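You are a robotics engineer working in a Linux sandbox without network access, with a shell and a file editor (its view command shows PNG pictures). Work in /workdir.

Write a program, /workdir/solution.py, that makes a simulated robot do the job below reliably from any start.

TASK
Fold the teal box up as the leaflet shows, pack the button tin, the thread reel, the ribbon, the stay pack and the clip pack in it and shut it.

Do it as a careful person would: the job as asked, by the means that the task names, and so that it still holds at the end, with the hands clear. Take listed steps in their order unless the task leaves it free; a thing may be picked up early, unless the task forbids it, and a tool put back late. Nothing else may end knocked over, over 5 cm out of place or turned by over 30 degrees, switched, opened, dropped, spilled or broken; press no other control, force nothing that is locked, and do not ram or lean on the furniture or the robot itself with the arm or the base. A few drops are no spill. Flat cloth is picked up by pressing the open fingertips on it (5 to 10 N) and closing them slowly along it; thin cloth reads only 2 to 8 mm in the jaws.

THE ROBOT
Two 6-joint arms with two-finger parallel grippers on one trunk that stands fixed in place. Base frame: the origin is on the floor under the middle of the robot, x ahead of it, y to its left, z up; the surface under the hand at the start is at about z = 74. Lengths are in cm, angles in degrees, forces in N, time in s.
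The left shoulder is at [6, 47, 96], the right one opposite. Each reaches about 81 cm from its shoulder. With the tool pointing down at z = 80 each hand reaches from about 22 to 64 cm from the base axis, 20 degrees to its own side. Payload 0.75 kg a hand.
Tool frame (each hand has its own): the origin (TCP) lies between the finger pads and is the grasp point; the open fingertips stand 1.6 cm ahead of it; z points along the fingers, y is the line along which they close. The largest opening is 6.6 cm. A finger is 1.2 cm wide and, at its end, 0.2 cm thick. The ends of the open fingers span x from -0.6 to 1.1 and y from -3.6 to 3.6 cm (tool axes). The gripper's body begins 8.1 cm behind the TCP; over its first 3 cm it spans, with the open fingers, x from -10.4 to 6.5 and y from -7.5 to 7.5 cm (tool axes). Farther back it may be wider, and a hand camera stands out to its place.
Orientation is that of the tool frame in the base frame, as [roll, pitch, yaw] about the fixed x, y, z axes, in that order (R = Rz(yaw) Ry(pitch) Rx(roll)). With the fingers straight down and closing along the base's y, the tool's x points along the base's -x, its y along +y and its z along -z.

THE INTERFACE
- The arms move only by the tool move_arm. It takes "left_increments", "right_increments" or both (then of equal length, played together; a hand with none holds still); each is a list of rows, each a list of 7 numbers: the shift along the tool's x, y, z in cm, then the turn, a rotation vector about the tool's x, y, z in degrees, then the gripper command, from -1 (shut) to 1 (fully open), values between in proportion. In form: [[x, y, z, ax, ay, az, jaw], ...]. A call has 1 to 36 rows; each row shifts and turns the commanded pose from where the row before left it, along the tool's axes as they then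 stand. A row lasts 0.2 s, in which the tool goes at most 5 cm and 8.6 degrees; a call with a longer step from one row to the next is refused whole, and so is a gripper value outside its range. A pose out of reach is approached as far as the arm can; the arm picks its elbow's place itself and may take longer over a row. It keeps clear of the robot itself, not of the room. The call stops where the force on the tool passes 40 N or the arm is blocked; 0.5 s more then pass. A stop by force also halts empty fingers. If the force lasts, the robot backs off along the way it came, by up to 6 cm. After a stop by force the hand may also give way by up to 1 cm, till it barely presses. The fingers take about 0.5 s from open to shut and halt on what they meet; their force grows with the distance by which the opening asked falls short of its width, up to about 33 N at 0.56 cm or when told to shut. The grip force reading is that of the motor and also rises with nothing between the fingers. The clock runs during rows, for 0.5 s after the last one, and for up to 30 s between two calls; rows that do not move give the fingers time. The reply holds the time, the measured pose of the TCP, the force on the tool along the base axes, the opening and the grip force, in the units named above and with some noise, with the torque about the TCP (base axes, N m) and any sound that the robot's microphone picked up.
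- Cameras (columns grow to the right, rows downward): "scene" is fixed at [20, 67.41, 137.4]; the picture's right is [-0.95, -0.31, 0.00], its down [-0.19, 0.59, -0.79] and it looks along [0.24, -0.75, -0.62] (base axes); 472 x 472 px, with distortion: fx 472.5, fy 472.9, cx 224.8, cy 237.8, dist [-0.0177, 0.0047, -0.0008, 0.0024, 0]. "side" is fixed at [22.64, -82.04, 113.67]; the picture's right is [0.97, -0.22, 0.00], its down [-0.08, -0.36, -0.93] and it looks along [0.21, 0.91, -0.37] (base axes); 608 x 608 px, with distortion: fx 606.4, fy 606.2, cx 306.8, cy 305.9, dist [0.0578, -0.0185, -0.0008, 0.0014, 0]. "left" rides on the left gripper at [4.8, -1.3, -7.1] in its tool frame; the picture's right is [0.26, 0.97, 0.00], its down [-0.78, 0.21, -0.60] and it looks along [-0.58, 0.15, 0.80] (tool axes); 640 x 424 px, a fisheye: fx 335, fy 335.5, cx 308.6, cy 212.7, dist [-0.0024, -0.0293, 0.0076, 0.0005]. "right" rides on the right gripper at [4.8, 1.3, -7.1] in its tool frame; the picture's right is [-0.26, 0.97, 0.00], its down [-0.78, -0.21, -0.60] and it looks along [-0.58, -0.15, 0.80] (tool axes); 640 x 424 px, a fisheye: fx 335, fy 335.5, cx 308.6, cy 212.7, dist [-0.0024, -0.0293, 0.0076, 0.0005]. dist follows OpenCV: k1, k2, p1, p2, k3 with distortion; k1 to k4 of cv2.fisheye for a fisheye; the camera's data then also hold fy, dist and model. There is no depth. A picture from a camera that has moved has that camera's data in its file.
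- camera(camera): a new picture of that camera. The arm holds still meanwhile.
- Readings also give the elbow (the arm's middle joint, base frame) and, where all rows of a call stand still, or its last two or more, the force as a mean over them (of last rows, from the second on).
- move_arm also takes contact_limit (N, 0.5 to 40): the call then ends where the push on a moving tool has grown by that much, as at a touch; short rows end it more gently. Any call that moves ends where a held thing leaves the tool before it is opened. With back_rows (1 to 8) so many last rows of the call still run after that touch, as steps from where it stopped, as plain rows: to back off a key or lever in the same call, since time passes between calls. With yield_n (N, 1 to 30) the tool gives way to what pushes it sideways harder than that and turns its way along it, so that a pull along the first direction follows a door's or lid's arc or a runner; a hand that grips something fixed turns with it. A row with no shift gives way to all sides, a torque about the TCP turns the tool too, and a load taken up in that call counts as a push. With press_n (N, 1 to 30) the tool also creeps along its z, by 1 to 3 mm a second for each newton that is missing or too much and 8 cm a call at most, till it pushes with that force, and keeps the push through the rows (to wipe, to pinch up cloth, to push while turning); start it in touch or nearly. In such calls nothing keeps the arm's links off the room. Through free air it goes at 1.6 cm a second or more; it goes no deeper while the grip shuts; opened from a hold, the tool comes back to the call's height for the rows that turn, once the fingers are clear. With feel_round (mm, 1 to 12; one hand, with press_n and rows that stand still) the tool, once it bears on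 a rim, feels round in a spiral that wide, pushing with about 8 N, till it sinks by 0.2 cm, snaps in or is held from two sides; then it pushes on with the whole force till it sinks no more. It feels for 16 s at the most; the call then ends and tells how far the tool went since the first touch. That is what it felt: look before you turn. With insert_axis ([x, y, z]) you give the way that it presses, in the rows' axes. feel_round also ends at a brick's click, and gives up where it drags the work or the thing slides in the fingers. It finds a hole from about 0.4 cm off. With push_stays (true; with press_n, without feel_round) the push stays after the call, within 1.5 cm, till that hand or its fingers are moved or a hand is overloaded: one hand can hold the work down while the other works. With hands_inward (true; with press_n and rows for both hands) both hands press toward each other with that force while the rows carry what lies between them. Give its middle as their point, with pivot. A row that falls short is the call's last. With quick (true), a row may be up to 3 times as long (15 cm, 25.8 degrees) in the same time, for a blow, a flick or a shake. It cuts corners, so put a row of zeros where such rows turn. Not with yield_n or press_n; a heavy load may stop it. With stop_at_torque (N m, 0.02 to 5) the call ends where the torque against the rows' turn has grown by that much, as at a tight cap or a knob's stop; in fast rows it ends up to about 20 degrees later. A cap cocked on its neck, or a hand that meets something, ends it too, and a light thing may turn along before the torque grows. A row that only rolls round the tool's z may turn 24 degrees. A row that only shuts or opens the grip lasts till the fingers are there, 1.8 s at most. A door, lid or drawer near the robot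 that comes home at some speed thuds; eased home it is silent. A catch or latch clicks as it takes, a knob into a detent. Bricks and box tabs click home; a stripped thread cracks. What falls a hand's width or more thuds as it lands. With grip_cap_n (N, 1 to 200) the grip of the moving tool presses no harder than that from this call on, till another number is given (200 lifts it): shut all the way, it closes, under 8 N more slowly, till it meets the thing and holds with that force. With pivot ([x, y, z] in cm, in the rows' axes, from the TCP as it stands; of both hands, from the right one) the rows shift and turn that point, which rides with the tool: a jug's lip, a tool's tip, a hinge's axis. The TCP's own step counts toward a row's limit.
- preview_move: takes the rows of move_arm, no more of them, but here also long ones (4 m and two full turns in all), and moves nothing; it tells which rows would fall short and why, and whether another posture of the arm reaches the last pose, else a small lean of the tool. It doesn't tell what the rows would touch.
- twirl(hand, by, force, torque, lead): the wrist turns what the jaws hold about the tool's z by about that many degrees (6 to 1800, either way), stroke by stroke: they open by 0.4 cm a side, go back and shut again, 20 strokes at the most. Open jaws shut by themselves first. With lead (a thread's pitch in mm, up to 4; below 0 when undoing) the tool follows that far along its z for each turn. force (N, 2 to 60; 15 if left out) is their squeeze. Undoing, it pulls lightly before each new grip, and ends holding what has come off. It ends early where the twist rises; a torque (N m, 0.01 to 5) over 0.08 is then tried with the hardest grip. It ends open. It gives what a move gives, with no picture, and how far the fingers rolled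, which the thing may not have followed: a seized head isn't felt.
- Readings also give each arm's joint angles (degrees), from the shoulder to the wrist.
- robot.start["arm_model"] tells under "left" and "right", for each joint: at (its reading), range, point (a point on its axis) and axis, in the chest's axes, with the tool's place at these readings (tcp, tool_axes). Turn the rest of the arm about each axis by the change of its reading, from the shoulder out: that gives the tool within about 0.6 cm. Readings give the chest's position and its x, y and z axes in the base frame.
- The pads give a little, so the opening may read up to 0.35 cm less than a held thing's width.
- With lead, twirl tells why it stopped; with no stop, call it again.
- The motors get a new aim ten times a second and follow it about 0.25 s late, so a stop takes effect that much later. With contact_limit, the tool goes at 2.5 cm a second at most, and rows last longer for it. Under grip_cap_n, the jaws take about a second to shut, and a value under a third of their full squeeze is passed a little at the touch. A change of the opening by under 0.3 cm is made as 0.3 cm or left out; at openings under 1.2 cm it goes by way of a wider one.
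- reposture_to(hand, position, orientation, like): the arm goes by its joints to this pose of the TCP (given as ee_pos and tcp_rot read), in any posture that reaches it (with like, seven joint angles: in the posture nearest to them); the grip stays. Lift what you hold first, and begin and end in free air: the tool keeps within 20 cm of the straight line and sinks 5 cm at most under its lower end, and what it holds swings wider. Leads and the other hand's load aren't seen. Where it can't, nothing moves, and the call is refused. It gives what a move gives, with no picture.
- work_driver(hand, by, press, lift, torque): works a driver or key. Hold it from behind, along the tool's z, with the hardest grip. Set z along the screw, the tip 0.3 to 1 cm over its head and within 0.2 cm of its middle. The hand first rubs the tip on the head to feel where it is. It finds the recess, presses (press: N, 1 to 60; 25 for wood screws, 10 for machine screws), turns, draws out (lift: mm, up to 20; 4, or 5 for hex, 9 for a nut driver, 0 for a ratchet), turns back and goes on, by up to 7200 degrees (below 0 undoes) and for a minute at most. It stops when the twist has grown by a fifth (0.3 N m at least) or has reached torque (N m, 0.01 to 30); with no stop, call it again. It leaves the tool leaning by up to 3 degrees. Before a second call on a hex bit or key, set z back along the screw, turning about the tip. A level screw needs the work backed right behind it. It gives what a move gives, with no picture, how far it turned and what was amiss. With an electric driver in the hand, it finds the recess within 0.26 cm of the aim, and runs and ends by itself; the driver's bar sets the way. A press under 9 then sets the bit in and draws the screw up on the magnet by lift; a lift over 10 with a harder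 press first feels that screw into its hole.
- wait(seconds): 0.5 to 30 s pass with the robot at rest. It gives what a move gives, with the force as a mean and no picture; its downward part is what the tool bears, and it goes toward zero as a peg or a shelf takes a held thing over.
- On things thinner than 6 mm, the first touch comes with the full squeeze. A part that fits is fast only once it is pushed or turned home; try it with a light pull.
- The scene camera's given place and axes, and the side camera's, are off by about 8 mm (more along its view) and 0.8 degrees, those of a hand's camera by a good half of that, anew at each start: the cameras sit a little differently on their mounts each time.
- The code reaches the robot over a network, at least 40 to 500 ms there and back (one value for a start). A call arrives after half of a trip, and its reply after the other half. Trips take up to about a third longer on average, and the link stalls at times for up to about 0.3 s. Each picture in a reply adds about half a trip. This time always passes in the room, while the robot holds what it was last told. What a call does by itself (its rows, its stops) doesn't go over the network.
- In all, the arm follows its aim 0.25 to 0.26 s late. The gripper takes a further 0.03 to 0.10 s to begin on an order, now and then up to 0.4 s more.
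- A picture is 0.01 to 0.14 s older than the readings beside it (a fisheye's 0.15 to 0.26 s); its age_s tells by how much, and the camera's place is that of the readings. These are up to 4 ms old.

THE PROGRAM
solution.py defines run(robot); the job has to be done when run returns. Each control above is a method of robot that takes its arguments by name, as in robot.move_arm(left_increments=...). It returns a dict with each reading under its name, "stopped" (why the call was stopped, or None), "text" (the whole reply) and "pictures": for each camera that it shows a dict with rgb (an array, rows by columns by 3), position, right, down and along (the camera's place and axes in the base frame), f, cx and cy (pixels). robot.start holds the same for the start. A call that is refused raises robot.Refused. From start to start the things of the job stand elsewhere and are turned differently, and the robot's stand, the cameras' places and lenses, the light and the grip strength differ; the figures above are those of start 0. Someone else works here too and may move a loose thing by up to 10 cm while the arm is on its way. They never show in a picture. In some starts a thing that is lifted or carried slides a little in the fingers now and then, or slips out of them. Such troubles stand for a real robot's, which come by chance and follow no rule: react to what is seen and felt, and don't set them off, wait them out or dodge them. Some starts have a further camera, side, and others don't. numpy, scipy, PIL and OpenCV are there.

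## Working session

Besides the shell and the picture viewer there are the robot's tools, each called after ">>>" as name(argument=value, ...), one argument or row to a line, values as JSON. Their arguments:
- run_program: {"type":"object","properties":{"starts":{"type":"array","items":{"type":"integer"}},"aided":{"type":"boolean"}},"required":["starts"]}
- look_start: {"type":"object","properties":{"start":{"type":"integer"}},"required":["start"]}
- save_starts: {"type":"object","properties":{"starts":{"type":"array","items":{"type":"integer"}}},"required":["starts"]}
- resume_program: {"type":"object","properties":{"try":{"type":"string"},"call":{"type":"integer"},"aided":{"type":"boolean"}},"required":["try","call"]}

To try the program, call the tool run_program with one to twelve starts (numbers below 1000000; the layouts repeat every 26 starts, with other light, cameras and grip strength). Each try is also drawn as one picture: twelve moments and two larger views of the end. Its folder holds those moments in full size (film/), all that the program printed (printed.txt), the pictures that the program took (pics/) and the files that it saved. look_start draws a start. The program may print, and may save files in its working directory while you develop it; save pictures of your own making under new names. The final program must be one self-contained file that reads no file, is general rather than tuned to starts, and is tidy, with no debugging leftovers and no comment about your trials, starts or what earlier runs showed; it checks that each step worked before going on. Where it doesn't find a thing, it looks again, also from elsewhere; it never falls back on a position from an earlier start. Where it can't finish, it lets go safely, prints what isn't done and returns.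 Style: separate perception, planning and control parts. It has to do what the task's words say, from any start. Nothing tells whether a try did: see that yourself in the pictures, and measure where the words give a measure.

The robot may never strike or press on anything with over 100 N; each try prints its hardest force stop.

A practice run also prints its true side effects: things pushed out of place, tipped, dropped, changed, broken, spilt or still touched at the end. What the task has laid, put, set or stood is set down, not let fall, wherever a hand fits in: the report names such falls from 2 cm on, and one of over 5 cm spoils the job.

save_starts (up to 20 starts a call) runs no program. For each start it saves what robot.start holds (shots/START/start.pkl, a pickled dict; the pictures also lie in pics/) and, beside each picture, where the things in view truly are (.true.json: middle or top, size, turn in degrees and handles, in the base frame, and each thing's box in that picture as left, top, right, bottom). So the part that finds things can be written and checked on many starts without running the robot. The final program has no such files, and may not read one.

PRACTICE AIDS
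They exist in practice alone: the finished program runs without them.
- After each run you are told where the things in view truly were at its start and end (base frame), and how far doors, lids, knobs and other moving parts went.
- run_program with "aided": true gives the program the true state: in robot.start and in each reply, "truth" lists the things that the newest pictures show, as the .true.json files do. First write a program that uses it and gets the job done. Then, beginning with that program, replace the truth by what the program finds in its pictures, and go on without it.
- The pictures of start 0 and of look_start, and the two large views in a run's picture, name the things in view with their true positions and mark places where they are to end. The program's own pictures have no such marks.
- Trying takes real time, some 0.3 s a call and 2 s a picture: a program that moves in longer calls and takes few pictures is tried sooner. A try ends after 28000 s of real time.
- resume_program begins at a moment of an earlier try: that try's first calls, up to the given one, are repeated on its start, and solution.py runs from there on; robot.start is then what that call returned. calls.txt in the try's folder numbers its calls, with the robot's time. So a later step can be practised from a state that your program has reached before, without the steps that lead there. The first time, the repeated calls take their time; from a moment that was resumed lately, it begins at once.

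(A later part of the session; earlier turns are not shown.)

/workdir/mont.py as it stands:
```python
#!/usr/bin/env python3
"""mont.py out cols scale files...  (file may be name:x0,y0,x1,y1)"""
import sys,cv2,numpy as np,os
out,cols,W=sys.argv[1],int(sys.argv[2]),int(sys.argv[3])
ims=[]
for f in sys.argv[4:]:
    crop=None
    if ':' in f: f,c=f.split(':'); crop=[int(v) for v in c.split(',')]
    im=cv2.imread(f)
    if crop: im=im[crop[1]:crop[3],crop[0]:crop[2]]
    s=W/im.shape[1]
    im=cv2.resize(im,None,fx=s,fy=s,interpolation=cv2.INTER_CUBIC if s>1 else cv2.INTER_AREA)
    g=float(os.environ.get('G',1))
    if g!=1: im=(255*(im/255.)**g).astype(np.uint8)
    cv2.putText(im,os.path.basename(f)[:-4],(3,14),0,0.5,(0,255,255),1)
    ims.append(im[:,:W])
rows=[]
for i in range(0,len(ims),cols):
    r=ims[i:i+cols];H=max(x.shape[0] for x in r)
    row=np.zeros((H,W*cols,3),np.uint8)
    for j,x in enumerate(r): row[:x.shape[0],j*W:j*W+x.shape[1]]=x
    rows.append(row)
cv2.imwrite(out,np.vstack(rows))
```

>>> run_program(
  starts=[6240,6527,6814,7102,7390,7677,7964,8264,8538,8837,9113,9406],
  aided=false,
)

```text
start 6240: the program ran to its end; ended at 955 s after 466 calls; force stops 0; side effects: none; picture: runs/081_start6240/film.png
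truly, at the start (base frame, cm): teal box middle [41.4, 3.2, 74.1], turned 11.0 degrees; button tin middle [41.2, -25.0, 75.9], turned -100.0 degrees; teal box inside top [41.4, 3.4, 74.3], turned 11.0 degrees; thread reel middle [39.7, -33.4, 76.3], turned -100.0 degrees; ribbon middle [49.6, -26.4, 75.7], turned -100.0 degrees; stay pack middle [48.4, -34.7, 75.8], turned -10.0 degrees; clip pack middle [57.6, -30.0, 75.9], turned -100.0 degrees; teal box left side middle [29.7, 0.9, 74.1], turned to 0.0 degrees (shut 90.0, open 0.0); teal box left front ear middle [31.7, -9.1, 74.1], turned to -0.0 degrees (shut 90.0, open 0.0); teal box front wall middle [43.3, -6.5, 74.1], turned to -0.0 degrees (shut 90.0, open 0.0); teal box left back ear middle [27.8, 10.6, 74.1], turned to 0.0 degrees (shut 90.0, open 0.0); teal box back wall middle [39.4, 13.0, 74.1], turned to -0.0 degrees (shut 90.0, open 0.0); teal box wall top middle [43.8, -9.0, 74.1], turned to -0.0 degrees (shut 90.0, open 0.0); teal box inner wall middle [44.3, -11.5, 74.1], turned to 0.0 degrees (shut 90.0, open 0.0); teal box right side middle [53.1, 5.6, 74.1], turned to 0.0 degrees (shut 90.0, open 0.0); teal box right front ear middle [55.1, -4.4, 74.1], turned to -0.0 degrees (shut 90.0, open 0.0)
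truly, at the end (base frame, cm): teal box middle [39.6, 2.2, 74.1], turned -2.0 degrees; button tin middle [36.2, 5.8, 75.4], turned -96.0 degrees; teal box inside top [39.6, 2.4, 74.3], turned -2.0 degrees; thread reel middle [44.1, 0.2, 75.8], turned -82.0 degrees; ribbon middle [43.0, 5.7, 75.2], turned -99.0 degrees; stay pack middle [39.3, 0.2, 75.3], turned 89.0 degrees; clip pack middle [34.6, 0.4, 75.4], turned -92.0 degrees; teal box wall top middle [39.4, -5.1, 78.7], turned to 86.9 degrees (shut 90.0, open 0.0); teal box left front ear middle [32.5, -4.9, 76.5], turned to 89.6 degrees (shut 90.0, open 0.0); teal box front wall middle [39.3, -5.5, 76.4], turned to 89.3 degrees (shut 90.0, open 0.0); teal box lid flap middle [39.4, -4.3, 77.1], turned to 87.6 degrees (shut 90.0, open 0.0); teal box inner wall middle [39.4, -4.7, 76.5], turned to 92.2 degrees (shut 90.0, open 0.0); teal box left back ear middle [32.6, 9.8, 76.4], turned to 89.3 degrees (shut 90.0, open 0.0); teal box right front ear middle [46.2, -5.3, 76.5], turned to 89.6 degrees (shut 90.0, open 0.0); teal box left lid wing middle [30.5, 2.9, 77.1], turned to 92.3 degrees (shut 90.0, open 0.0); teal box left side middle [29.9, 2.5, 76.4], turned to 89.0 degrees (shut 90.0, open 0.0)
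truly, parts that move: teal box left side turns from 90 (shut) to 0 (open) degrees: 0 at the start, 0 to 146.9 on the way, 89 at the end; teal box left front ear turns from 90 (shut) to 0 (open) degrees: -0 at the start, -23.9 to 142.3 on the way, 89.6 at the end; teal box front wall turns from 90 (shut) to 0 (open) degrees: -0 at the start, -1.4 to 89.9 on the way, 89.3 at the end; teal box left back ear turns from 90 (shut) to 0 (open) degrees: 0 at the start, -24.2 to 141.8 on the way, 89.3 at the end; teal box back wall turns from 90 (shut) to 0 (open) degrees: -0 at the start, -4.6 to 90.6 on the way, 87.1 at the end; teal box wall top turns from 90 (shut) to 0 (open) degrees: -0 at the start, -0.1 to 97.6 on the way, 86.9 at the end; teal box inner wall turns from 90 (shut) to 0 (open) degrees: 0 at the start, 0 to 109.8 on the way, 92.2 at the end; teal box right side turns from 90 (shut) to 0 (open) degrees: 0 at the start, 0 to 147.9 on the way, 89 at the end
Setback: the box has left its place

start 6527: the program ran to its end; ended at 971 s after 458 calls; force stops 0; side effects: none; picture: runs/081_start6527/film.png
truly, at the start (base frame, cm): teal box middle [39.9, 4.3, 74.1], turned -2.0 degrees; button tin middle [37.5, -25.6, 75.9], turned -111.0 degrees; teal box inside top [39.9, 4.5, 74.3], turned -2.0 degrees; thread reel middle [34.4, -33.7, 76.3], turned -111.0 degrees; ribbon middle [45.5, -28.7, 75.7], turned -111.0 degrees; stay pack middle [42.6, -36.6, 75.8], turned -21.0 degrees; clip pack middle [52.6, -33.8, 75.9], turned -111.0 degrees; teal box front wall middle [39.5, -5.6, 74.1], turned to -0.0 degrees (shut 90.0, open 0.0); teal box left side middle [28.0, 4.7, 74.1], turned to 0.0 degrees (shut 90.0, open 0.0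); teal box left front ear middle [27.6, -5.4, 74.1], turned to -0.0 degrees (shut 90.0, open 0.0); teal box wall top middle [39.4, -8.2, 74.1], turned to -0.0 degrees (shut 90.0, open 0.0); teal box inner wall middle [39.3, -10.7, 74.1], turned to 0.0 degrees (shut 90.0, open 0.0); teal box back wall middle [40.2, 14.2, 74.1], turned to -0.0 degrees (shut 90.0, open 0.0); teal box left back ear middle [28.3, 14.6, 74.1], turned to 0.0 degrees (shut 90.0, open 0.0); teal box right side middle [51.8, 3.9, 74.1], turned to 0.0 degrees (shut 90.0, open 0.0); teal box right front ear middle [51.4, -6.3, 74.1], turned to -0.0 degrees (shut 90.0, open 0.0)
truly, at the end (base frame, cm): teal box middle [39.6, 2.3, 74.1], turned -3.0 degrees; button tin middle [36.1, 5.9, 75.4], turned -108.0 degrees; teal box inside top [39.6, 2.5, 74.3], turned -3.0 degrees; thread reel middle [44.3, 0.2, 75.8], turned -92.0 degrees; ribbon middle [43.2, 5.8, 75.2], turned -113.0 degrees; stay pack middle [39.3, 0.1, 75.3], turned -93.0 degrees; clip pack middle [34.5, 0.6, 75.4], turned -93.0 degrees; teal box wall top middle [39.3, -5.0, 78.7], turned to 89.9 degrees (shut 90.0, open 0.0); teal box left front ear middle [32.5, -4.7, 76.4], turned to 89.6 degrees (shut 90.0, open 0.0); teal box front wall middle [39.2, -5.3, 76.4], turned to 89.3 degrees (shut 90.0, open 0.0); teal box inner wall middle [39.3, -4.6, 76.4], turned to 89.2 degrees (shut 90.0, open 0.0); teal box lid flap middle [39.3, -4.2, 76.7], turned to 86.2 degrees (shut 90.0, open 0.0); teal box left back ear middle [32.8, 10.0, 76.4], turned to 89.4 degrees (shut 90.0, open 0.0); trim board middle [44.0, -32.6, 74.4], turned -111.0 degrees; teal box right front ear middle [46.0, -5.3, 76.4], turned to 89.6 degrees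 (shut 90.0, open 0.0); teal box left side middle [29.9, 2.8, 76.4], turned to 89.8 degrees (shut 90.0, open 0.0)
truly, parts that move: teal box front wall turns from 90 (shut) to 0 (open) degrees: -0 at the start, -1.5 to 90 on the way, 89.3 at the end; teal box left side turns from 90 (shut) to 0 (open) degrees: 0 at the start, 0 to 148.7 on the way, 89.8 at the end; teal box left front ear turns from 90 (shut) to 0 (open) degrees: -0 at the start, -28.4 to 142.8 on the way, 89.6 at the end; teal box wall top turns from 90 (shut) to 0 (open) degrees: -0 at the start, -0.1 to 97.3 on the way, 89.9 at the end; teal box inner wall turns from 90 (shut) to 0 (open) degrees: 0 at the start, 0 to 110.3 on the way, 89.2 at the end; teal box back wall turns from 90 (shut) to 0 (open) degrees: -0 at the start, -4.2 to 90.6 on the way, 87.2 at the end; teal box left back ear turns from 90 (shut) to 0 (open) degrees: 0 at the start, -28.8 to 141.9 on the way, 89.4 at the end; teal box right side turns from 90 (shut) to 0 (open) degrees: 0 at the start, 0 to 148.7 on the way, 90 at the end
Setback: the box has left its place

start 6814: the program ran to its end; ended at 1117 s after 506 calls; force stops 0; side effects: none; picture: runs/081_start6814/film.png
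truly, at the start (base frame, cm): teal box middle [46.4, 1.4, 74.1], turned -21.0 degrees; button tin middle [38.0, -25.8, 75.9], turned -107.0 degrees; teal box inside top [46.5, 1.6, 74.3], turned -21.0 degrees; thread reel middle [35.5, -34.0, 76.3], turned -107.0 degrees; ribbon middle [46.1, -28.2, 75.7], turned -107.0 degrees; stay pack middle [43.9, -36.3, 75.8], turned -17.0 degrees; clip pack middle [53.6, -32.8, 75.9], turned -107.0 degrees; trim board middle [44.9, -32.3, 74.4], turned -107.0 degrees; teal box left front ear middle [31.6, -3.7, 74.1], turned to -0.0 degrees (shut 90.0, open 0.0); teal box left side middle [35.3, 5.8, 74.1], turned to 0.0 degrees (shut 90.0, open 0.0); teal box front wall middle [42.8, -7.8, 74.1], turned to -0.0 degrees (shut 90.0, open 0.0); teal box left back ear middle [38.9, 14.9, 74.1], turned to 0.0 degrees (shut 90.0, open 0.0); teal box wall top middle [41.9, -10.2, 74.1], turned to -0.0 degrees (shut 90.0, open 0.0); teal box inner wall middle [40.9, -12.6, 74.1], turned to 0.0 degrees (shut 90.0, open 0.0); teal box back wall middle [50.0, 10.7, 74.1], turned to -0.0 degrees (shut 90.0, open 0.0); teal box right front ear middle [53.8, -12.4, 74.1], turned to -0.0 degrees (shut 90.0, open 0.0)
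truly, at the end (base frame, cm): teal box middle [40.0, 3.7, 74.1], turned -1.0 degrees; button tin middle [36.4, 7.1, 75.4], turned -103.0 degrees; teal box inside top [40.0, 3.8, 74.3], turned -1.0 degrees; thread reel middle [44.8, 1.5, 75.8], turned -88.0 degrees; ribbon middle [43.4, 7.1, 75.2], turned -108.0 degrees; stay pack middle [39.6, 1.2, 75.3], turned -91.0 degrees; clip pack middle [35.0, 1.7, 75.4], turned -92.0 degrees; teal box wall top middle [39.8, -3.7, 78.7], turned to 84.2 degrees (shut 90.0, open 0.0); teal box left front ear middle [33.0, -3.5, 76.5], turned to 89.6 degrees (shut 90.0, open 0.0); teal box front wall middle [39.8, -4.0, 76.4], turned to 89.4 degrees (shut 90.0, open 0.0); teal box lid flap middle [39.9, -2.9, 77.1], turned to 87.6 degrees (shut 90.0, open 0.0); teal box inner wall middle [39.9, -3.3, 76.5], turned to 94.8 degrees (shut 90.0, open 0.0); teal box left back ear middle [33.0, 11.2, 76.4], turned to 89.3 degrees (shut 90.0, open 0.0); trim board middle [44.9, -32.3, 74.4], turned -107.0 degrees; teal box right front ear middle [46.7, -3.8, 76.5], turned to 89.6 degrees (shut 90.0, open 0.0); teal box back wall middle [40.2, 11.4, 76.4], turned to 87.1 degrees (shut 90.0, open 0.0)
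truly, parts that move: teal box left front ear turns from 90 (shut) to 0 (open) degrees: -0 at the start, -26.7 to 142.5 on the way, 89.6 at the end; teal box left side turns from 90 (shut) to 0 (open) degrees: 0 at the start, 0 to 145.8 on the way, 88.9 at the end; teal box front wall turns from 90 (shut) to 0 (open) degrees: -0 at the start, -2 to 89.9 on the way, 89.4 at the end; teal box left back ear turns from 90 (shut) to 0 (open) degrees: 0 at the start, -26.7 to 142.2 on the way, 89.3 at the end; teal box wall top turns from 90 (shut) to 0 (open) degrees: -0 at the start, -0 to 92.8 on the way, 84.2 at the end; teal box inner wall turns from 90 (shut) to 0 (open) degrees: 0 at the start, 0 to 109.3 on the way, 94.8 at the end; teal box back wall turns from 90 (shut) to 0 (open) degrees: -0 at the start, -3.2 to 90.6 on the way, 87.1 at the end; teal box right front ear turns from 90 (shut) to 0 (open) degrees: -0 at the start, -22.8 to 134.7 on the way, 89.6 at the end
Setback: the box has left its place

start 7102: the program ran to its end; ended at 1033 s after 488 calls; force stops 0; side effects: none; picture: runs/081_start7102/film.png
truly, at the start (base frame, cm): teal box middle [42.2, 3.8, 74.1], turned 17.0 degrees; button tin middle [41.8, -24.3, 75.9], turned -82.0 degrees; teal box inside top [42.1, 3.9, 74.3], turned 17.0 degrees; thread reel middle [42.9, -32.8, 76.3], turned -82.0 degrees; ribbon middle [50.2, -23.2, 75.7], turned -82.0 degrees; stay pack middle [51.5, -31.5, 75.8], turned 8.0 degrees; clip pack middle [58.9, -24.2, 75.9], turned -82.0 degrees; teal box left side middle [30.8, 0.2, 74.1], turned to 0.0 degrees (shut 90.0, open 0.0); trim board middle [50.7, -27.3, 74.4], turned -82.0 degrees; teal box left back ear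 middle [27.9, 9.6, 74.1], turned to 0.0 degrees (shut 90.0, open 0.0); teal box back wall middle [39.2, 13.2, 74.1], turned to -0.0 degrees (shut 90.0, open 0.0); teal box left front ear middle [33.9, -9.5, 74.1], turned to -0.0 degrees (shut 90.0, open 0.0); teal box front wall middle [45.2, -5.7, 74.1], turned to -0.0 degrees (shut 90.0, open 0.0); teal box wall top middle [45.9, -8.2, 74.1], turned to -0.0 degrees (shut 90.0, open 0.0); teal box inner wall middle [46.7, -10.6, 74.1], turned to 0.0 degrees (shut 90.0, open 0.0); teal box right side middle [53.6, 7.3, 74.1], turned to 0.0 degrees (shut 90.0, open 0.0)
truly, at the end (base frame, cm): teal box middle [39.7, 2.5, 74.1], turned -1.0 degrees; button tin middle [36.1, 5.8, 75.4], turned -78.0 degrees; teal box inside top [39.7, 2.7, 74.3], turned -1.0 degrees; thread reel middle [44.5, 0.5, 75.8], turned -64.0 degrees; ribbon middle [43.3, 6.2, 75.2], turned -83.0 degrees; stay pack middle [39.6, 0.5, 75.3], turned 89.0 degrees; clip pack middle [34.6, 0.6, 75.4], turned -91.0 degrees; teal box wall top middle [39.5, -4.9, 78.7], turned to 89.5 degrees (shut 90.0, open 0.0); teal box left front ear middle [32.7, -4.7, 76.4], turned to 89.6 degrees (shut 90.0, open 0.0); teal box front wall middle [39.5, -5.2, 76.4], turned to 89.3 degrees (shut 90.0, open 0.0); teal box lid flap middle [39.5, -4.0, 76.9], turned to 87.0 degrees (shut 90.0, open 0.0); teal box inner wall middle [39.5, -4.5, 76.4], turned to 89.6 degrees (shut 90.0, open 0.0); teal box left back ear middle [32.7, 10.0, 76.4], turned to 89.3 degrees (shut 90.0, open 0.0); teal box right front ear middle [46.3, -5.0, 76.4], turned to 89.6 degrees (shut 90.0, open 0.0); teal box left lid wing middle [30.4, 3.1, 77.0], turned to 87.8 degrees (shut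 90.0, open 0.0); teal box left side middle [30.0, 2.7, 76.4], turned to 89.1 degrees (shut 90.0, open 0.0)
truly, parts that move: teal box left side turns from 90 (shut) to 0 (open) degrees: 0 at the start, 0 to 146.6 on the way, 89.1 at the end; teal box left back ear turns from 90 (shut) to 0 (open) degrees: 0 at the start, -27.9 to 142.1 on the way, 89.3 at the end; teal box back wall turns from 90 (shut) to 0 (open) degrees: -0 at the start, -3 to 90.6 on the way, 87.1 at the end; teal box left front ear turns from 90 (shut) to 0 (open) degrees: -0 at the start, -27.9 to 142.2 on the way, 89.6 at the end; teal box front wall turns from 90 (shut) to 0 (open) degrees: -0 at the start, -2.1 to 90.2 on the way, 89.3 at the end; teal box wall top turns from 90 (shut) to 0 (open) degrees: -0 at the start, -0.1 to 97.7 on the way, 89.5 at the end; teal box inner wall turns from 90 (shut) to 0 (open) degrees: 0 at the start, 0 to 109.8 on the way, 89.6 at the end; teal box right side turns from 90 (shut) to 0 (open) degrees: 0 at the start, 0 to 148.9 on the way, 89.6 at the end
Setback: the box has left its place

start 7390: the program ran to its end; ended at 1046 s after 513 calls; force stops 2, the hardest at 40 N; side effects: none; picture: runs/081_start7390/film.png
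truly, at the start (base frame, cm): teal box middle [43.1, 1.7, 74.1], turned 4.0 degrees; button tin middle [38.5, -26.8, 75.9], turned -94.0 degrees; teal box inside top [43.1, 1.9, 74.3], turned 4.0 degrees; thread reel middle [37.9, -35.4, 76.3], turned -94.0 degrees; ribbon middle [47.0, -27.5, 75.7], turned -94.0 degrees; stay pack middle [46.6, -35.9, 75.8], turned -4.0 degrees; clip pack middle [55.3, -30.3, 75.9], turned -94.0 degrees; teal box left side middle [31.2, 0.9, 74.1], turned to 0.0 degrees (shut 90.0, open 0.0); teal box left front ear middle [31.9, -9.2, 74.1], turned to -0.0 degrees (shut 90.0, open 0.0); teal box left back ear middle [30.5, 10.7, 74.1], turned to 0.0 degrees (shut 90.0, open 0.0); teal box front wall middle [43.8, -8.2, 74.1], turned to -0.0 degrees (shut 90.0, open 0.0); teal box wall top middle [44.0, -10.7, 74.1], turned to -0.0 degrees (shut 90.0, open 0.0); teal box inner wall middle [44.2, -13.3, 74.1], turned to 0.0 degrees (shut 90.0, open 0.0); teal box back wall middle [42.4, 11.6, 74.1], turned to -0.0 degrees (shut 90.0, open 0.0); teal box left lid wing middle [30.8, 20.5, 74.1], turned to 0.0 degrees (shut 90.0, open 0.0); trim board middle [46.7, -31.7, 74.4], turned -94.0 degrees
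truly, at the end (base frame, cm): teal box middle [38.4, 2.6, 74.1], turned -2.0 degrees; button tin middle [34.7, 6.1, 75.4], turned -91.0 degrees; teal box inside top [38.4, 2.8, 74.3], turned -2.0 degrees; thread reel middle [42.8, 0.6, 75.8], turned -75.0 degrees; ribbon middle [41.8, 6.1, 75.2], turned -96.0 degrees; stay pack middle [38.1, 0.2, 75.3], turned 88.0 degrees; clip pack middle [33.4, 0.6, 75.4], turned -92.0 degrees; teal box wall top middle [38.1, -4.7, 78.7], turned to 88.7 degrees (shut 90.0, open 0.0); teal box left front ear middle [31.3, -4.4, 76.4], turned to 89.6 degrees (shut 90.0, open 0.0); teal box front wall middle [38.1, -5.0, 76.4], turned to 89.3 degrees (shut 90.0, open 0.0); teal box lid flap middle [38.1, -3.9, 77.0], turned to 87.2 degrees (shut 90.0, open 0.0); teal box inner wall middle [38.1, -4.3, 76.5], turned to 90.4 degrees (shut 90.0, open 0.0); teal box left back ear middle [31.6, 10.3, 76.4], turned to 89.4 degrees (shut 90.0, open 0.0); teal box right front ear middle [44.9, -5.0, 76.4], turned to 89.6 degrees (shut 90.0, open 0.0); teal box back wall middle [38.7, 10.4, 76.4], turned to 87.1 degrees (shut 90.0, open 0.0); teal box left lid wing middle [29.2, 3.5, 77.0], turned to 90.6 degrees (shut 90.0, open 0.0)
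truly, parts that move: teal box left side turns from 90 (shut) to 0 (open) degrees: 0 at the start, 0 to 148.6 on the way, 89.7 at the end; teal box left front ear turns from 90 (shut) to 0 (open) degrees: -0 at the start, -35.6 to 141.6 on the way, 89.6 at the end; teal box left back ear turns from 90 (shut) to 0 (open) degrees: 0 at the start, -35.6 to 141.9 on the way, 89.4 at the end; teal box front wall turns from 90 (shut) to 0 (open) degrees: -0 at the start, -3.1 to 89.9 on the way, 89.3 at the end; teal box wall top turns from 90 (shut) to 0 (open) degrees: -0 at the start, -0.1 to 95.2 on the way, 88.7 at the end; teal box inner wall turns from 90 (shut) to 0 (open) degrees: 0 at the start, 0 to 110.2 on the way, 90.4 at the end; teal box back wall turns from 90 (shut) to 0 (open) degrees: -0 at the start, -3.6 to 90.6 on the way, 87.1 at the end; teal box left lid wing turns from 90 (shut) to 0 (open) degrees: 0 at the start, 0 to 157.4 on the way, 90.6 at the end
Setback: stopped in row 3 (left hand): the force on the tool passed its limit at 40 N (the readings are from after the stop); the commanded pose is now the measured one
Setback: stopped in row 11 (left hand): the force on the tool passed its limit at 40 N (the readings are from after the stop); the commanded pose is now the measured one

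start 7677: the program ran to its end; ended at 979 s after 478 calls; force stops 0; side effects: none; picture: runs/081_start7677/film.png
truly, at the start (base frame, cm): teal box middle [46.4, 4.7, 74.1], turned -15.0 degrees; button tin middle [39.7, -25.8, 75.9], turned -84.0 degrees; teal box inside top [46.4, 4.9, 74.3], turned -15.0 degrees; thread reel middle [40.7, -34.3, 76.3], turned -84.0 degrees; ribbon middle [48.2, -24.9, 75.7], turned -84.0 degrees; stay pack middle [49.3, -33.2, 75.8], turned 6.0 degrees; clip pack middle [56.9, -26.1, 75.9], turned -84.0 degrees; teal box left side middle [34.8, 7.7, 74.1], turned to 0.0 degrees (shut 90.0, open 0.0); teal box left front ear middle [32.2, -2.1, 74.1], turned to -0.0 degrees (shut 90.0, open 0.0); teal box front wall middle [43.8, -4.9, 74.1], turned to -0.0 degrees (shut 90.0, open 0.0); teal box left back ear middle [37.4, 17.3, 74.1], turned to 0.0 degrees (shut 90.0, open 0.0); teal box wall top middle [43.2, -7.4, 74.1], turned to -0.0 degrees (shut 90.0, open 0.0); teal box inner wall middle [42.5, -9.9, 74.1], turned to 0.0 degrees (shut 90.0, open 0.0); teal box back wall middle [48.9, 14.3, 74.1], turned to -0.0 degrees (shut 90.0, open 0.0); teal box right side middle [57.9, 1.6, 74.1], turned to 0.0 degrees (shut 90.0, open 0.0); teal box left lid wing middle [40.8, 26.4, 74.1], turned to 0.0 degrees (shut 90.0, open 0.0)
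truly, at the end (base frame, cm): teal box middle [39.7, 2.6, 74.1], turned -1.0 degrees; button tin middle [36.0, 6.0, 75.4], turned -79.0 degrees; teal box inside top [39.7, 2.8, 74.3], turned -1.0 degrees; thread reel middle [44.1, 0.4, 75.8], turned -66.0 degrees; ribbon middle [42.6, 5.9, 75.2], turned -85.0 degrees; stay pack middle [39.3, 0.2, 75.3], turned 90.0 degrees; clip pack middle [34.7, 0.8, 75.4], turned -92.0 degrees; teal box wall top middle [39.6, -4.7, 78.7], turned to 83.4 degrees (shut 90.0, open 0.0); teal box left front ear middle [32.7, -4.6, 76.5], turned to 89.6 degrees (shut 90.0, open 0.0); teal box front wall middle [39.6, -5.1, 76.4], turned to 89.4 degrees (shut 90.0, open 0.0); teal box lid flap middle [39.6, -3.9, 77.1], turned to 87.6 degrees (shut 90.0, open 0.0); teal box inner wall middle [39.6, -4.4, 76.5], turned to 95.7 degrees (shut 90.0, open 0.0); teal box left back ear middle [32.8, 10.1, 76.4], turned to 89.3 degrees (shut 90.0, open 0.0); teal box right front ear middle [46.4, -4.9, 76.5], turned to 89.6 degrees (shut 90.0, open 0.0); teal box left lid wing middle [30.6, 3.2, 77.1], turned to 92.8 degrees (shut 90.0, open 0.0); teal box left side middle [30.1, 2.8, 76.4], turned to 89.0 degrees (shut 90.0, open 0.0)
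truly, parts that move: teal box left side turns from 90 (shut) to 0 (open) degrees: 0 at the start, 0 to 149.1 on the way, 89 at the end; teal box left front ear turns from 90 (shut) to 0 (open) degrees: -0 at the start, -30 to 142.1 on the way, 89.6 at the end; teal box front wall turns from 90 (shut) to 0 (open) degrees: -0 at the start, -1.8 to 90.5 on the way, 89.4 at the end; teal box left back ear turns from 90 (shut) to 0 (open) degrees: 0 at the start, -30.6 to 142.4 on the way, 89.3 at the end; teal box wall top turns from 90 (shut) to 0 (open) degrees: -0 at the start, -0.1 to 89 on the way, 83.4 at the end; teal box inner wall turns from 90 (shut) to 0 (open) degrees: 0 at the start, 0 to 110.1 on the way, 95.7 at the end; teal box back wall turns from 90 (shut) to 0 (open) degrees: -0 at the start, -3.3 to 90.6 on the way, 87.1 at the end; teal box right side turns from 90 (shut) to 0 (open) degrees: 0 at the start, 0 to 143.7 on the way, 88.9 at the end

start 7964: the program ran to its end; ended at 1166 s after 502 calls; force stops 2, the hardest at 41 N; side effects: none; picture: runs/081_start7964/film.png
truly, at the start (base frame, cm): teal box middle [45.8, 2.1, 74.1], turned 8.0 degrees; button tin middle [36.1, -24.0, 75.9], turned -89.0 degrees; teal box inside top [45.8, 2.2, 74.3], turned 8.0 degrees; thread reel middle [36.2, -32.6, 76.3], turned -89.0 degrees; ribbon middle [44.6, -24.0, 75.7], turned -89.0 degrees; stay pack middle [44.9, -32.4, 75.8], turned 1.0 degrees; clip pack middle [53.1, -26.1, 75.9], turned -89.0 degrees; teal box left side middle [34.1, 0.3, 74.1], turned to 0.0 degrees (shut 90.0, open 0.0); teal box left front ear middle [35.6, -9.7, 74.1], turned to -0.0 degrees (shut 90.0, open 0.0); teal box left back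 ear middle [32.6, 10.1, 74.1], turned to 0.0 degrees (shut 90.0, open 0.0); teal box front wall middle [47.3, -7.8, 74.1], turned to -0.0 degrees (shut 90.0, open 0.0); teal box wall top middle [47.7, -10.3, 74.1], turned to -0.0 degrees (shut 90.0, open 0.0); teal box back wall middle [44.4, 11.9, 74.1], turned to -0.0 degrees (shut 90.0, open 0.0); teal box left lid wing middle [32.2, 19.9, 74.1], turned to 0.0 degrees (shut 90.0, open 0.0); teal box inner wall middle [48.1, -12.8, 74.1], turned to 0.0 degrees (shut 90.0, open 0.0); teal box lid middle [43.0, 21.2, 74.1], turned to 0.0 degrees (shut 90.0, open 0.0)
truly, at the end (base frame, cm): teal box middle [39.2, 2.7, 74.1], turned -2.0 degrees; button tin middle [35.5, 6.0, 75.4], turned -86.0 degrees; teal box inside top [39.2, 2.9, 74.3], turned -2.0 degrees; thread reel middle [44.0, 0.5, 75.8], turned -71.0 degrees; ribbon middle [42.5, 6.1, 75.2], turned -92.0 degrees; stay pack middle [39.1, 0.7, 75.3], turned 89.0 degrees; clip pack middle [34.2, 1.0, 75.4], turned -92.0 degrees; teal box wall top middle [39.0, -4.6, 78.7], turned to 88.0 degrees (shut 90.0, open 0.0); teal box left front ear middle [32.2, -4.4, 76.4], turned to 89.6 degrees (shut 90.0, open 0.0); teal box front wall middle [39.0, -5.0, 76.4], turned to 89.3 degrees (shut 90.0, open 0.0); teal box lid flap middle [39.1, -3.8, 76.9], turned to 86.8 degrees (shut 90.0, open 0.0); teal box inner wall middle [39.0, -4.3, 76.5], turned to 91.1 degrees (shut 90.0, open 0.0); trim board middle [44.6, -28.2, 74.4], turned -89.0 degrees; teal box left back ear middle [32.3, 10.3, 76.4], turned to 89.3 degrees (shut 90.0, open 0.0); teal box right front ear middle [45.9, -4.8, 76.4], turned to 89.6 degrees (shut 90.0, open 0.0); teal box left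 lid wing middle [30.1, 3.4, 77.0], turned to 91.4 degrees (shut 90.0, open 0.0)
truly, parts that move: teal box left side turns from 90 (shut) to 0 (open) degrees: 0 at the start, 0 to 148.5 on the way, 89.1 at the end; teal box left front ear turns from 90 (shut) to 0 (open) degrees: -0 at the start, -28.4 to 142.5 on the way, 89.6 at the end; teal box left back ear turns from 90 (shut) to 0 (open) degrees: 0 at the start, -28.8 to 142.5 on the way, 89.3 at the end; teal box front wall turns from 90 (shut) to 0 (open) degrees: -0 at the start, -2.1 to 89.9 on the way, 89.3 at the end; teal box wall top turns from 90 (shut) to 0 (open) degrees: -0 at the start, -0.1 to 97.5 on the way, 88 at the end; teal box back wall turns from 90 (shut) to 0 (open) degrees: -0 at the start, -4.1 to 90.6 on the way, 87.2 at the end; teal box left lid wing turns from 90 (shut) to 0 (open) degrees: 0 at the start, 0 to 158.3 on the way, 91.4 at the end; teal box inner wall turns from 90 (shut) to 0 (open) degrees: 0 at the start, 0 to 109.9 on the way, 91.1 at the end
Setback: the box has left its place
Setback: stopped in row 11 (left hand): the force on the tool passed its limit at 40 N (the readings are from after the stop); the commanded pose is now the measured one
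Setback: stopped in row 2 (right hand): the force on the tool passed its limit at 41 N (the readings are from after the stop); the commanded pose is now the measured one

start 8264: the program ran to its end; ended at 1079 s after 483 calls; force stops 0; side effects: none; picture: runs/081_start8264/film.png
truly, at the start (base frame, cm): teal box middle [49.5, 2.2, 74.1], turned -8.0 degrees; button tin middle [38.9, -27.1, 75.9], turned -79.0 degrees; teal box inside top [49.5, 2.3, 74.3], turned -8.0 degrees; thread reel middle [40.7, -35.5, 76.3], turned -79.0 degrees; ribbon middle [47.3, -25.4, 75.7], turned -79.0 degrees; stay pack middle [49.1, -33.6, 75.8], turned 11.0 degrees; clip pack middle [56.0, -25.9, 75.9], turned -79.0 degrees; trim board middle [48.1, -29.5, 74.4], turned -79.0 degrees; teal box left side middle [37.7, 3.8, 74.1], turned to 0.0 degrees (shut 90.0, open 0.0); teal box left front ear middle [36.4, -6.3, 74.1], turned to -0.0 degrees (shut 90.0, open 0.0); teal box left back ear middle [39.0, 13.5, 74.1], turned to 0.0 degrees (shut 90.0, open 0.0); teal box front wall middle [48.2, -7.7, 74.1], turned to -0.0 degrees (shut 90.0, open 0.0); teal box back wall middle [50.8, 12.0, 74.1], turned to -0.0 degrees (shut 90.0, open 0.0); teal box wall top middle [47.8, -10.2, 74.1], turned to -0.0 degrees (shut 90.0, open 0.0); teal box left lid wing middle [41.3, 23.1, 74.1], turned to 0.0 degrees (shut 90.0, open 0.0); teal box inner wall middle [47.5, -12.7, 74.1], turned to 0.0 degrees (shut 90.0, open 0.0)
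truly, at the end (base frame, cm): teal box middle [39.2, 2.2, 74.1], turned -1.0 degrees; button tin middle [35.6, 5.5, 75.4], turned -75.0 degrees; teal box inside top [39.2, 2.4, 74.3], turned -1.0 degrees; thread reel middle [44.1, 0.2, 75.8], turned -60.0 degrees; ribbon middle [42.6, 5.5, 75.2], turned -80.0 degrees; stay pack middle [39.1, -0.2, 75.3], turned 88.0 degrees; clip pack middle [34.2, 0.2, 75.4], turned -91.0 degrees; teal box wall top middle [39.0, -5.2, 78.7], turned to 87.5 degrees (shut 90.0, open 0.0); teal box left front ear middle [32.2, -5.0, 76.4], turned to 89.6 degrees (shut 90.0, open 0.0); teal box front wall middle [39.0, -5.5, 76.4], turned to 89.3 degrees (shut 90.0, open 0.0); teal box lid flap middle [39.0, -4.3, 76.9], turned to 87.0 degrees (shut 90.0, open 0.0); teal box inner wall middle [39.0, -4.8, 76.5], turned to 91.5 degrees (shut 90.0, open 0.0); teal box left back ear middle [32.2, 9.7, 76.4], turned to 89.3 degrees (shut 90.0, open 0.0); teal box right front ear middle [45.8, -5.3, 76.4], turned to 89.6 degrees (shut 90.0, open 0.0); teal box left lid wing middle [30.0, 2.8, 77.0], turned to 90.6 degrees (shut 90.0, open 0.0); trim board middle [48.1, -29.5, 74.4], turned -79.0 degrees
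truly, parts that move: teal box left side turns from 90 (shut) to 0 (open) degrees: 0 at the start, 0 to 150.8 on the way, 89.1 at the end; teal box left front ear turns from 90 (shut) to 0 (open) degrees: -0 at the start, -44.4 to 149.2 on the way, 89.6 at the end; teal box left back ear turns from 90 (shut) to 0 (open) degrees: 0 at the start, -44.4 to 149.2 on the way, 89.3 at the end; teal box front wall turns from 90 (shut) to 0 (open) degrees: -0 at the start, -3.1 to 90 on the way, 89.3 at the end; teal box back wall turns from 90 (shut) to 0 (open) degrees: -0 at the start, -4.5 to 90.6 on the way, 87.2 at the end; teal box wall top turns from 90 (shut) to 0 (open) degrees: -0 at the start, -0.1 to 95.7 on the way, 87.5 at the end; teal box left lid wing turns from 90 (shut) to 0 (open) degrees: 0 at the start, 0 to 155.8 on the way, 90.6 at the end; teal box inner wall turns from 90 (shut) to 0 (open) degrees: 0 at the start, 0 to 110.4 on the way, 91.5 at the end
Setback: the stay pack isn't between the fingers

start 8538: the program ran to its end; ended at 1106 s after 506 calls; force stops 0; side effects: none; picture: runs/081_start8538/film.png
truly, at the start (base frame, cm): teal box middle [44.1, 5.4, 74.1], turned -8.0 degrees; button tin middle [33.4, -28.1, 75.9], turned -75.0 degrees; teal box inside top [44.2, 5.5, 74.3], turned -8.0 degrees; thread reel middle [35.5, -36.5, 76.3], turned -75.0 degrees; ribbon middle [41.6, -26.0, 75.7], turned -75.0 degrees; stay pack middle [43.9, -34.1, 75.8], turned 15.0 degrees; clip pack middle [50.4, -26.0, 75.9], turned -75.0 degrees; teal box left front ear middle [31.0, -3.1, 74.1], turned to -0.0 degrees (shut 90.0, open 0.0); teal box left side middle [32.3, 6.9, 74.1], turned to 0.0 degrees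 (shut 90.0, open 0.0); teal box front wall middle [42.8, -4.5, 74.1], turned to -0.0 degrees (shut 90.0, open 0.0); teal box wall top middle [42.5, -7.0, 74.1], turned to -0.0 degrees (shut 90.0, open 0.0); trim board middle [42.7, -30.1, 74.4], turned -75.0 degrees; teal box inner wall middle [42.2, -9.5, 74.1], turned to 0.0 degrees (shut 90.0, open 0.0); teal box left back ear middle [33.7, 16.7, 74.1], turned to 0.0 degrees (shut 90.0, open 0.0); teal box back wall middle [45.5, 15.2, 74.1], turned to -0.0 degrees (shut 90.0, open 0.0); teal box right front ear middle [54.6, -6.3, 74.1], turned to -0.0 degrees (shut 90.0, open 0.0)
truly, at the end (base frame, cm): teal box middle [39.3, 2.5, 74.1], turned -1.0 degrees; button tin middle [35.7, 6.0, 75.4], turned -71.0 degrees; teal box inside top [39.3, 2.7, 74.3], turned -1.0 degrees; thread reel middle [44.1, 0.4, 75.8], turned -56.0 degrees; ribbon middle [42.7, 6.0, 75.2], turned -76.0 degrees; stay pack middle [39.1, 0.7, 75.3], turned 89.0 degrees; clip pack middle [34.3, 0.6, 75.4], turned -91.0 degrees; teal box wall top middle [39.2, -4.8, 78.7], turned to 89.3 degrees (shut 90.0, open 0.0); teal box left front ear middle [32.4, -4.7, 76.4], turned to 89.6 degrees (shut 90.0, open 0.0); teal box front wall middle [39.2, -5.2, 76.4], turned to 89.3 degrees (shut 90.0, open 0.0); teal box lid flap middle [39.2, -4.0, 77.2], turned to 87.7 degrees (shut 90.0, open 0.0); teal box inner wall middle [39.2, -4.5, 76.4], turned to 89.8 degrees (shut 90.0, open 0.0); trim board middle [42.7, -30.1, 74.4], turned -75.0 degrees; teal box left back ear middle [32.3, 10.0, 76.4], turned to 89.3 degrees (shut 90.0, open 0.0); teal box right front ear middle [46.0, -4.9, 76.4], turned to 89.6 degrees (shut 90.0, open 0.0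); teal box left lid wing middle [30.2, 3.0, 77.1], turned to 91.2 degrees (shut 90.0, open 0.0)
truly, parts that move: teal box left front ear turns from 90 (shut) to 0 (open) degrees: -0 at the start, -30 to 142.8 on the way, 89.6 at the end; teal box left side turns from 90 (shut) to 0 (open) degrees: 0 at the start, 0 to 147.6 on the way, 89.6 at the end; teal box front wall turns from 90 (shut) to 0 (open) degrees: -0 at the start, -1.9 to 90.5 on the way, 89.3 at the end; teal box wall top turns from 90 (shut) to 0 (open) degrees: -0 at the start, -0.1 to 97.4 on the way, 89.3 at the end; teal box inner wall turns from 90 (shut) to 0 (open) degrees: 0 at the start, -0.1 to 109.6 on the way, 89.8 at the end; teal box left back ear turns from 90 (shut) to 0 (open) degrees: 0 at the start, -30 to 141.7 on the way, 89.3 at the end; teal box back wall turns from 90 (shut) to 0 (open) degrees: -0 at the start, -3.1 to 90.6 on the way, 87.1 at the end; teal box right front ear turns from 90 (shut) to 0 (open) degrees: -0 at the start, -18.4 to 133.5 on the way, 89.6 at the end
Setback: the box has left its place

start 8837: the program ran to its end; ended at 975 s after 469 calls; force stops 0; side effects: none; picture: runs/081_start8837/film.png
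truly, at the start (base frame, cm): teal box middle [40.5, 4.7, 74.1], turned 3.0 degrees; button tin middle [37.5, -27.4, 75.9], turned -103.0 degrees; teal box inside top [40.5, 4.9, 74.3], turned 3.0 degrees; thread reel middle [35.6, -35.8, 76.3], turned -103.0 degrees; ribbon middle [45.8, -29.3, 75.7], turned -103.0 degrees; stay pack middle [44.1, -37.6, 75.8], turned -13.0 degrees; clip pack middle [53.6, -33.4, 75.9], turned -103.0 degrees; teal box left front ear middle [29.1, -6.0, 74.1], turned to -0.0 degrees (shut 90.0, open 0.0); teal box left side middle [28.6, 4.2, 74.1], turned to 0.0 degrees (shut 90.0, open 0.0); teal box front wall middle [41.0, -5.2, 74.1], turned to -0.0 degrees (shut 90.0, open 0.0); teal box wall top middle [41.1, -7.8, 74.1], turned to -0.0 degrees (shut 90.0, open 0.0); teal box left back ear middle [28.2, 14.0, 74.1], turned to 0.0 degrees (shut 90.0, open 0.0); teal box inner wall middle [41.2, -10.3, 74.1], turned to 0.0 degrees (shut 90.0, open 0.0); teal box back wall middle [40.0, 14.7, 74.1], turned to -0.0 degrees (shut 90.0, open 0.0); teal box right front ear middle [52.9, -4.9, 74.1], turned to -0.0 degrees (shut 90.0, open 0.0); teal box right side middle [52.4, 5.3, 74.1], turned to 0.0 degrees (shut 90.0, open 0.0)
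truly, at the end (base frame, cm): teal box middle [40.4, 2.7, 74.1], turned -2.0 degrees; button tin middle [37.0, 6.0, 75.4], turned -99.0 degrees; teal box inside top [40.4, 2.8, 74.3], turned -2.0 degrees; thread reel middle [44.9, 0.3, 75.8], turned -82.0 degrees; ribbon middle [43.8, 5.8, 75.2], turned -104.0 degrees; stay pack middle [40.4, 0.3, 75.3], turned 88.0 degrees; clip pack middle [35.5, 0.8, 75.4], turned -92.0 degrees; teal box left front ear middle [33.4, -4.5, 76.4], turned to 89.6 degrees (shut 90.0, open 0.0); teal box wall top middle [40.2, -4.7, 78.7], turned to 85.0 degrees (shut 90.0, open 0.0); teal box front wall middle [40.2, -5.0, 76.4], turned to 89.4 degrees (shut 90.0, open 0.0); teal box lid flap middle [40.2, -3.8, 77.0], turned to 87.2 degrees (shut 90.0, open 0.0); teal box inner wall middle [40.2, -4.3, 76.5], turned to 94.0 degrees (shut 90.0, open 0.0); teal box left back ear middle [33.5, 10.2, 76.4], turned to 89.3 degrees (shut 90.0, open 0.0); trim board middle [44.9, -33.4, 74.4], turned -103.0 degrees; teal box right front ear middle [47.0, -4.9, 76.4], turned to 89.6 degrees (shut 90.0, open 0.0); teal box left lid wing middle [31.2, 3.4, 77.0], turned to 87.4 degrees (shut 90.0, open 0.0)
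truly, parts that move: teal box left front ear turns from 90 (shut) to 0 (open) degrees: -0 at the start, -41.2 to 150 on the way, 89.6 at the end; teal box left side turns from 90 (shut) to 0 (open) degrees: 0 at the start, 0 to 150.1 on the way, 88.9 at the end; teal box front wall turns from 90 (shut) to 0 (open) degrees: -0 at the start, -2.9 to 90.6 on the way, 89.4 at the end; teal box wall top turns from 90 (shut) to 0 (open) degrees: -0 at the start, -0.1 to 92.6 on the way, 85 at the end; teal box left back ear turns from 90 (shut) to 0 (open) degrees: 0 at the start, -41.1 to 149 on the way, 89.3 at the end; teal box inner wall turns from 90 (shut) to 0 (open) degrees: 0 at the start, 0 to 110.5 on the way, 94 at the end; teal box back wall turns from 90 (shut) to 0 (open) degrees: -0 at the start, -3.6 to 90.6 on the way, 87.1 at the end; teal box right front ear turns from 90 (shut) to 0 (open) degrees: -0 at the start, -22.8 to 134.5 on the way, 89.6 at the end

start 9113: the program ran to its end; ended at 1032 s after 458 calls; force stops 0; side effects: none; picture: runs/081_start9113/film.png
truly, at the start (base frame, cm): teal box middle [41.5, 2.3, 74.1], turned 19.0 degrees; button tin middle [37.8, -25.2, 75.9], turned -122.0 degrees; teal box inside top [41.4, 2.5, 74.3], turned 19.0 degrees; thread reel middle [33.3, -32.5, 76.3], turned -122.0 degrees; ribbon middle [45.0, -29.6, 75.7], turned -122.0 degrees; stay pack middle [40.8, -36.9, 75.8], turned -32.0 degrees; clip pack middle [51.1, -35.9, 75.9], turned -122.0 degrees; teal box left side middle [30.2, -1.6, 74.1], turned to 0.0 degrees (shut 90.0, open 0.0); teal box left front ear middle [33.6, -11.2, 74.1], turned to -0.0 degrees (shut 90.0, open 0.0); teal box left back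 ear middle [27.0, 7.7, 74.1], turned to 0.0 degrees (shut 90.0, open 0.0); teal box front wall middle [44.8, -7.0, 74.1], turned to -0.0 degrees (shut 90.0, open 0.0); teal box back wall middle [38.2, 11.7, 74.1], turned to -0.0 degrees (shut 90.0, open 0.0); teal box wall top middle [45.6, -9.5, 74.1], turned to -0.0 degrees (shut 90.0, open 0.0); teal box inner wall middle [46.5, -11.9, 74.1], turned to 0.0 degrees (shut 90.0, open 0.0); teal box left lid wing middle [24.7, 17.2, 74.1], turned to 0.0 degrees (shut 90.0, open 0.0); teal box lid middle [35.0, 20.6, 74.1], turned to -0.0 degrees (shut 90.0, open 0.0)
truly, at the end (base frame, cm): teal box middle [39.6, 3.0, 74.1], turned -1.0 degrees; button tin middle [36.0, 6.5, 75.4], turned -117.0 degrees; teal box inside top [39.6, 3.2, 74.3], turned -1.0 degrees; thread reel middle [44.3, 0.8, 75.8], turned -102.0 degrees; ribbon middle [42.9, 6.5, 75.2], turned -123.0 degrees; stay pack middle [39.3, 1.0, 75.3], turned -91.0 degrees; clip pack middle [34.7, 1.0, 75.4], turned -91.0 degrees; teal box wall top middle [39.5, -4.3, 78.7], turned to 89.2 degrees (shut 90.0, open 0.0); teal box left front ear middle [32.7, -4.2, 76.4], turned to 89.6 degrees (shut 90.0, open 0.0); teal box front wall middle [39.5, -4.7, 76.4], turned to 89.3 degrees (shut 90.0, open 0.0); teal box lid flap middle [39.5, -3.5, 76.8], turned to 86.7 degrees (shut 90.0, open 0.0); teal box inner wall middle [39.5, -4.0, 76.5], turned to 89.9 degrees (shut 90.0, open 0.0); teal box left back ear middle [32.6, 10.5, 76.4], turned to 89.3 degrees (shut 90.0, open 0.0); trim board middle [42.8, -33.2, 74.4], turned -122.0 degrees; teal box right front ear middle [46.3, -4.4, 76.4], turned to 89.6 degrees (shut 90.0, open 0.0); teal box back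 wall middle [39.7, 10.8, 76.4], turned to 87.2 degrees (shut 90.0, open 0.0)
truly, parts that move: teal box left side turns from 90 (shut) to 0 (open) degrees: 0 at the start, 0 to 151.6 on the way, 89.5 at the end; teal box left front ear turns from 90 (shut) to 0 (open) degrees: -0 at the start, -47.7 to 150.1 on the way, 89.6 at the end; teal box left back ear turns from 90 (shut) to 0 (open) degrees: 0 at the start, -47.7 to 149.2 on the way, 89.3 at the end; teal box front wall turns from 90 (shut) to 0 (open) degrees: -0 at the start, -2 to 90.6 on the way, 89.3 at the end; teal box back wall turns from 90 (shut) to 0 (open) degrees: -0 at the start, -4.1 to 90.6 on the way, 87.2 at the end; teal box wall top turns from 90 (shut) to 0 (open) degrees: -0 at the start, -0.1 to 97.5 on the way, 89.2 at the end; teal box inner wall turns from 90 (shut) to 0 (open) degrees: 0 at the start, 0 to 110.2 on the way, 89.9 at the end; teal box left lid wing turns from 90 (shut) to 0 (open) degrees: 0 at the start, 0 to 159.5 on the way, 92.7 at the end

start 9406: the program ran to its end; ended at 1038 s after 475 calls; force stops 1, the hardest at 40 N; side effects: none; picture: runs/081_start9406/film.png
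truly, at the start (base frame, cm): teal box middle [41.8, 0.3, 74.1], turned 9.0 degrees; button tin middle [35.8, -24.5, 75.9], turned -99.0 degrees; teal box inside top [41.8, 0.4, 74.3], turned 9.0 degrees; thread reel middle [34.5, -33.0, 76.3], turned -99.0 degrees; ribbon middle [44.2, -25.8, 75.7], turned -99.0 degrees; stay pack middle [43.1, -34.2, 75.8], turned -9.0 degrees; clip pack middle [52.3, -29.3, 75.9], turned -99.0 degrees; teal box left side middle [30.0, -1.6, 74.1], turned to 0.0 degrees (shut 90.0, open 0.0); teal box left front ear middle [31.7, -11.6, 74.1], turned to -0.0 degrees (shut 90.0, open 0.0); teal box left back ear middle [28.5, 8.2, 74.1], turned to 0.0 degrees (shut 90.0, open 0.0); teal box front wall middle [43.4, -9.5, 74.1], turned to -0.0 degrees (shut 90.0, open 0.0); teal box wall top middle [43.8, -12.1, 74.1], turned to -0.0 degrees (shut 90.0, open 0.0); teal box back wall middle [40.3, 10.1, 74.1], turned to -0.0 degrees (shut 90.0, open 0.0); teal box inner wall middle [44.2, -14.6, 74.1], turned to 0.0 degrees (shut 90.0, open 0.0); teal box left lid wing middle [28.0, 17.9, 74.1], turned to 0.0 degrees (shut 90.0, open 0.0); teal box lid middle [38.8, 19.4, 74.1], turned to 0.0 degrees (shut 90.0, open 0.0)
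truly, at the end (base frame, cm): teal box middle [39.3, 2.6, 74.1], turned -1.0 degrees; button tin middle [35.6, 6.2, 75.4], turned -94.0 degrees; teal box inside top [39.3, 2.8, 74.3], turned -1.0 degrees; thread reel middle [44.0, 0.7, 75.8], turned -79.0 degrees; ribbon middle [42.5, 6.0, 75.2], turned -99.0 degrees; stay pack middle [39.3, 0.5, 75.3], turned 89.0 degrees; clip pack middle [34.5, 0.7, 75.4], turned -91.0 degrees; teal box wall top middle [39.1, -4.7, 78.7], turned to 88.1 degrees (shut 90.0, open 0.0); teal box left front ear middle [32.3, -4.5, 76.4], turned to 89.6 degrees (shut 90.0, open 0.0); teal box front wall middle [39.1, -5.0, 76.4], turned to 89.3 degrees (shut 90.0, open 0.0); teal box lid flap middle [39.1, -3.9, 77.0], turned to 87.2 degrees (shut 90.0, open 0.0); teal box inner wall middle [39.1, -4.3, 76.5], turned to 91.0 degrees (shut 90.0, open 0.0); trim board middle [43.6, -30.0, 74.4], turned -99.0 degrees; teal box left back ear middle [32.3, 10.2, 76.4], turned to 89.3 degrees (shut 90.0, open 0.0); teal box right front ear middle [45.9, -4.9, 76.4], turned to 89.6 degrees (shut 90.0, open 0.0); teal box left lid wing middle [30.1, 3.3, 77.0], turned to 91.2 degrees (shut 90.0, open 0.0)
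truly, parts that move: teal box left side turns from 90 (shut) to 0 (open) degrees: 0 at the start, 0 to 148.4 on the way, 89.3 at the end; teal box left front ear turns from 90 (shut) to 0 (open) degrees: -0 at the start, -27.8 to 142.2 on the way, 89.6 at the end; teal box left back ear turns from 90 (shut) to 0 (open) degrees: 0 at the start, -27.9 to 142.6 on the way, 89.3 at the end; teal box front wall turns from 90 (shut) to 0 (open) degrees: -0 at the start, -1.4 to 89.9 on the way, 89.3 at the end; teal box wall top turns from 90 (shut) to 0 (open) degrees: -0 at the start, -0.1 to 97.5 on the way, 88.1 at the end; teal box back wall turns from 90 (shut) to 0 (open) degrees: -0 at the start, -3.7 to 90.6 on the way, 87.1 at the end; teal box inner wall turns from 90 (shut) to 0 (open) degrees: 0 at the start, 0 to 110.1 on the way, 91 at the end; teal box left lid wing turns from 90 (shut) to 0 (open) degrees: 0 at the start, 0 to 158 on the way, 91.2 at the end
Setback: the box has left its place
Setback: stopped in row 7 (left hand): the force on the tool passed its limit at 40 N (the readings are from after the stop); the commanded pose is now the measured one
```

```bash
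cd /workdir && md5sum solution.py runs/081_start6240/solution.py && cat src/p[0-9]*.py | md5sum && cp solution.py solution_081.py
grep -nE "open\(|pickle|truth|imread|imwrite|np\.load" solution.py; grep -n "print(" solution.py
mkdir -p v/e081; for s in 6240 6527 6814 7102 7390 7677 7964 8264 8538 8837 9113 9406; do d=runs/081_start$s; cp $d/pics/$(ls $d/pics | grep '_left.png' | tail -1) v/e081/$s.png; echo "$s drift=$(grep -c 'left its place' $d/printed.txt) force=$(grep -c 'passed its limit' $d/printed.txt) empty=$(grep -c 'between the fingers' $d/printed.txt) all=$(grep -c . $d/printed.txt)"; done
G=0.8 ./mont.py v/ends081.png 4 360 v/e081/*.png
mkdir -p v/f081; for s in 6240 6527 6814 7102 7390 7677 7964 8264 8538 8837 9113 9406; do cp runs/081_start$s/film/11_* v/f081/$s.png; done; ./mont.py v/film081.png 4 340 v/f081/*.png
P=runs/081_start8264/pics; ./mont.py v/stay081.png 4 350 $(ls $P/*_right.png | tail -15 | head -8)
```

```text
5f0c183456961e2353e536579911591f  solution.py
5f0c183456961e2353e536579911591f  runs/081_start6240/solution.py
5f0c183456961e2353e536579911591f  -
1309:                print(f"Setback: {why}")
1693:            print(f"Not done ({why}):", "; ".join(what for what, *_ in steps[done:]))
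1699:            print(f"Setback: {why}")
6240 drift=1 force=0 empty=0 all=1
6527 drift=1 force=0 empty=0 all=1
6814 drift=1 force=0 empty=0 all=1
7102 drift=1 force=0 empty=0 all=1
7390 drift=0 force=2 empty=0 all=2
7677 drift=0 force=0 empty=0 all=0
7964 drift=1 force=2 empty=0 all=3
8264 drift=0 force=0 empty=1 all=1
8538 drift=1 force=0 empty=0 all=1
8837 drift=0 force=0 empty=0 all=0
9113 drift=0 force=0 empty=0 all=0
9406 drift=1 force=1 empty=0 all=2
```

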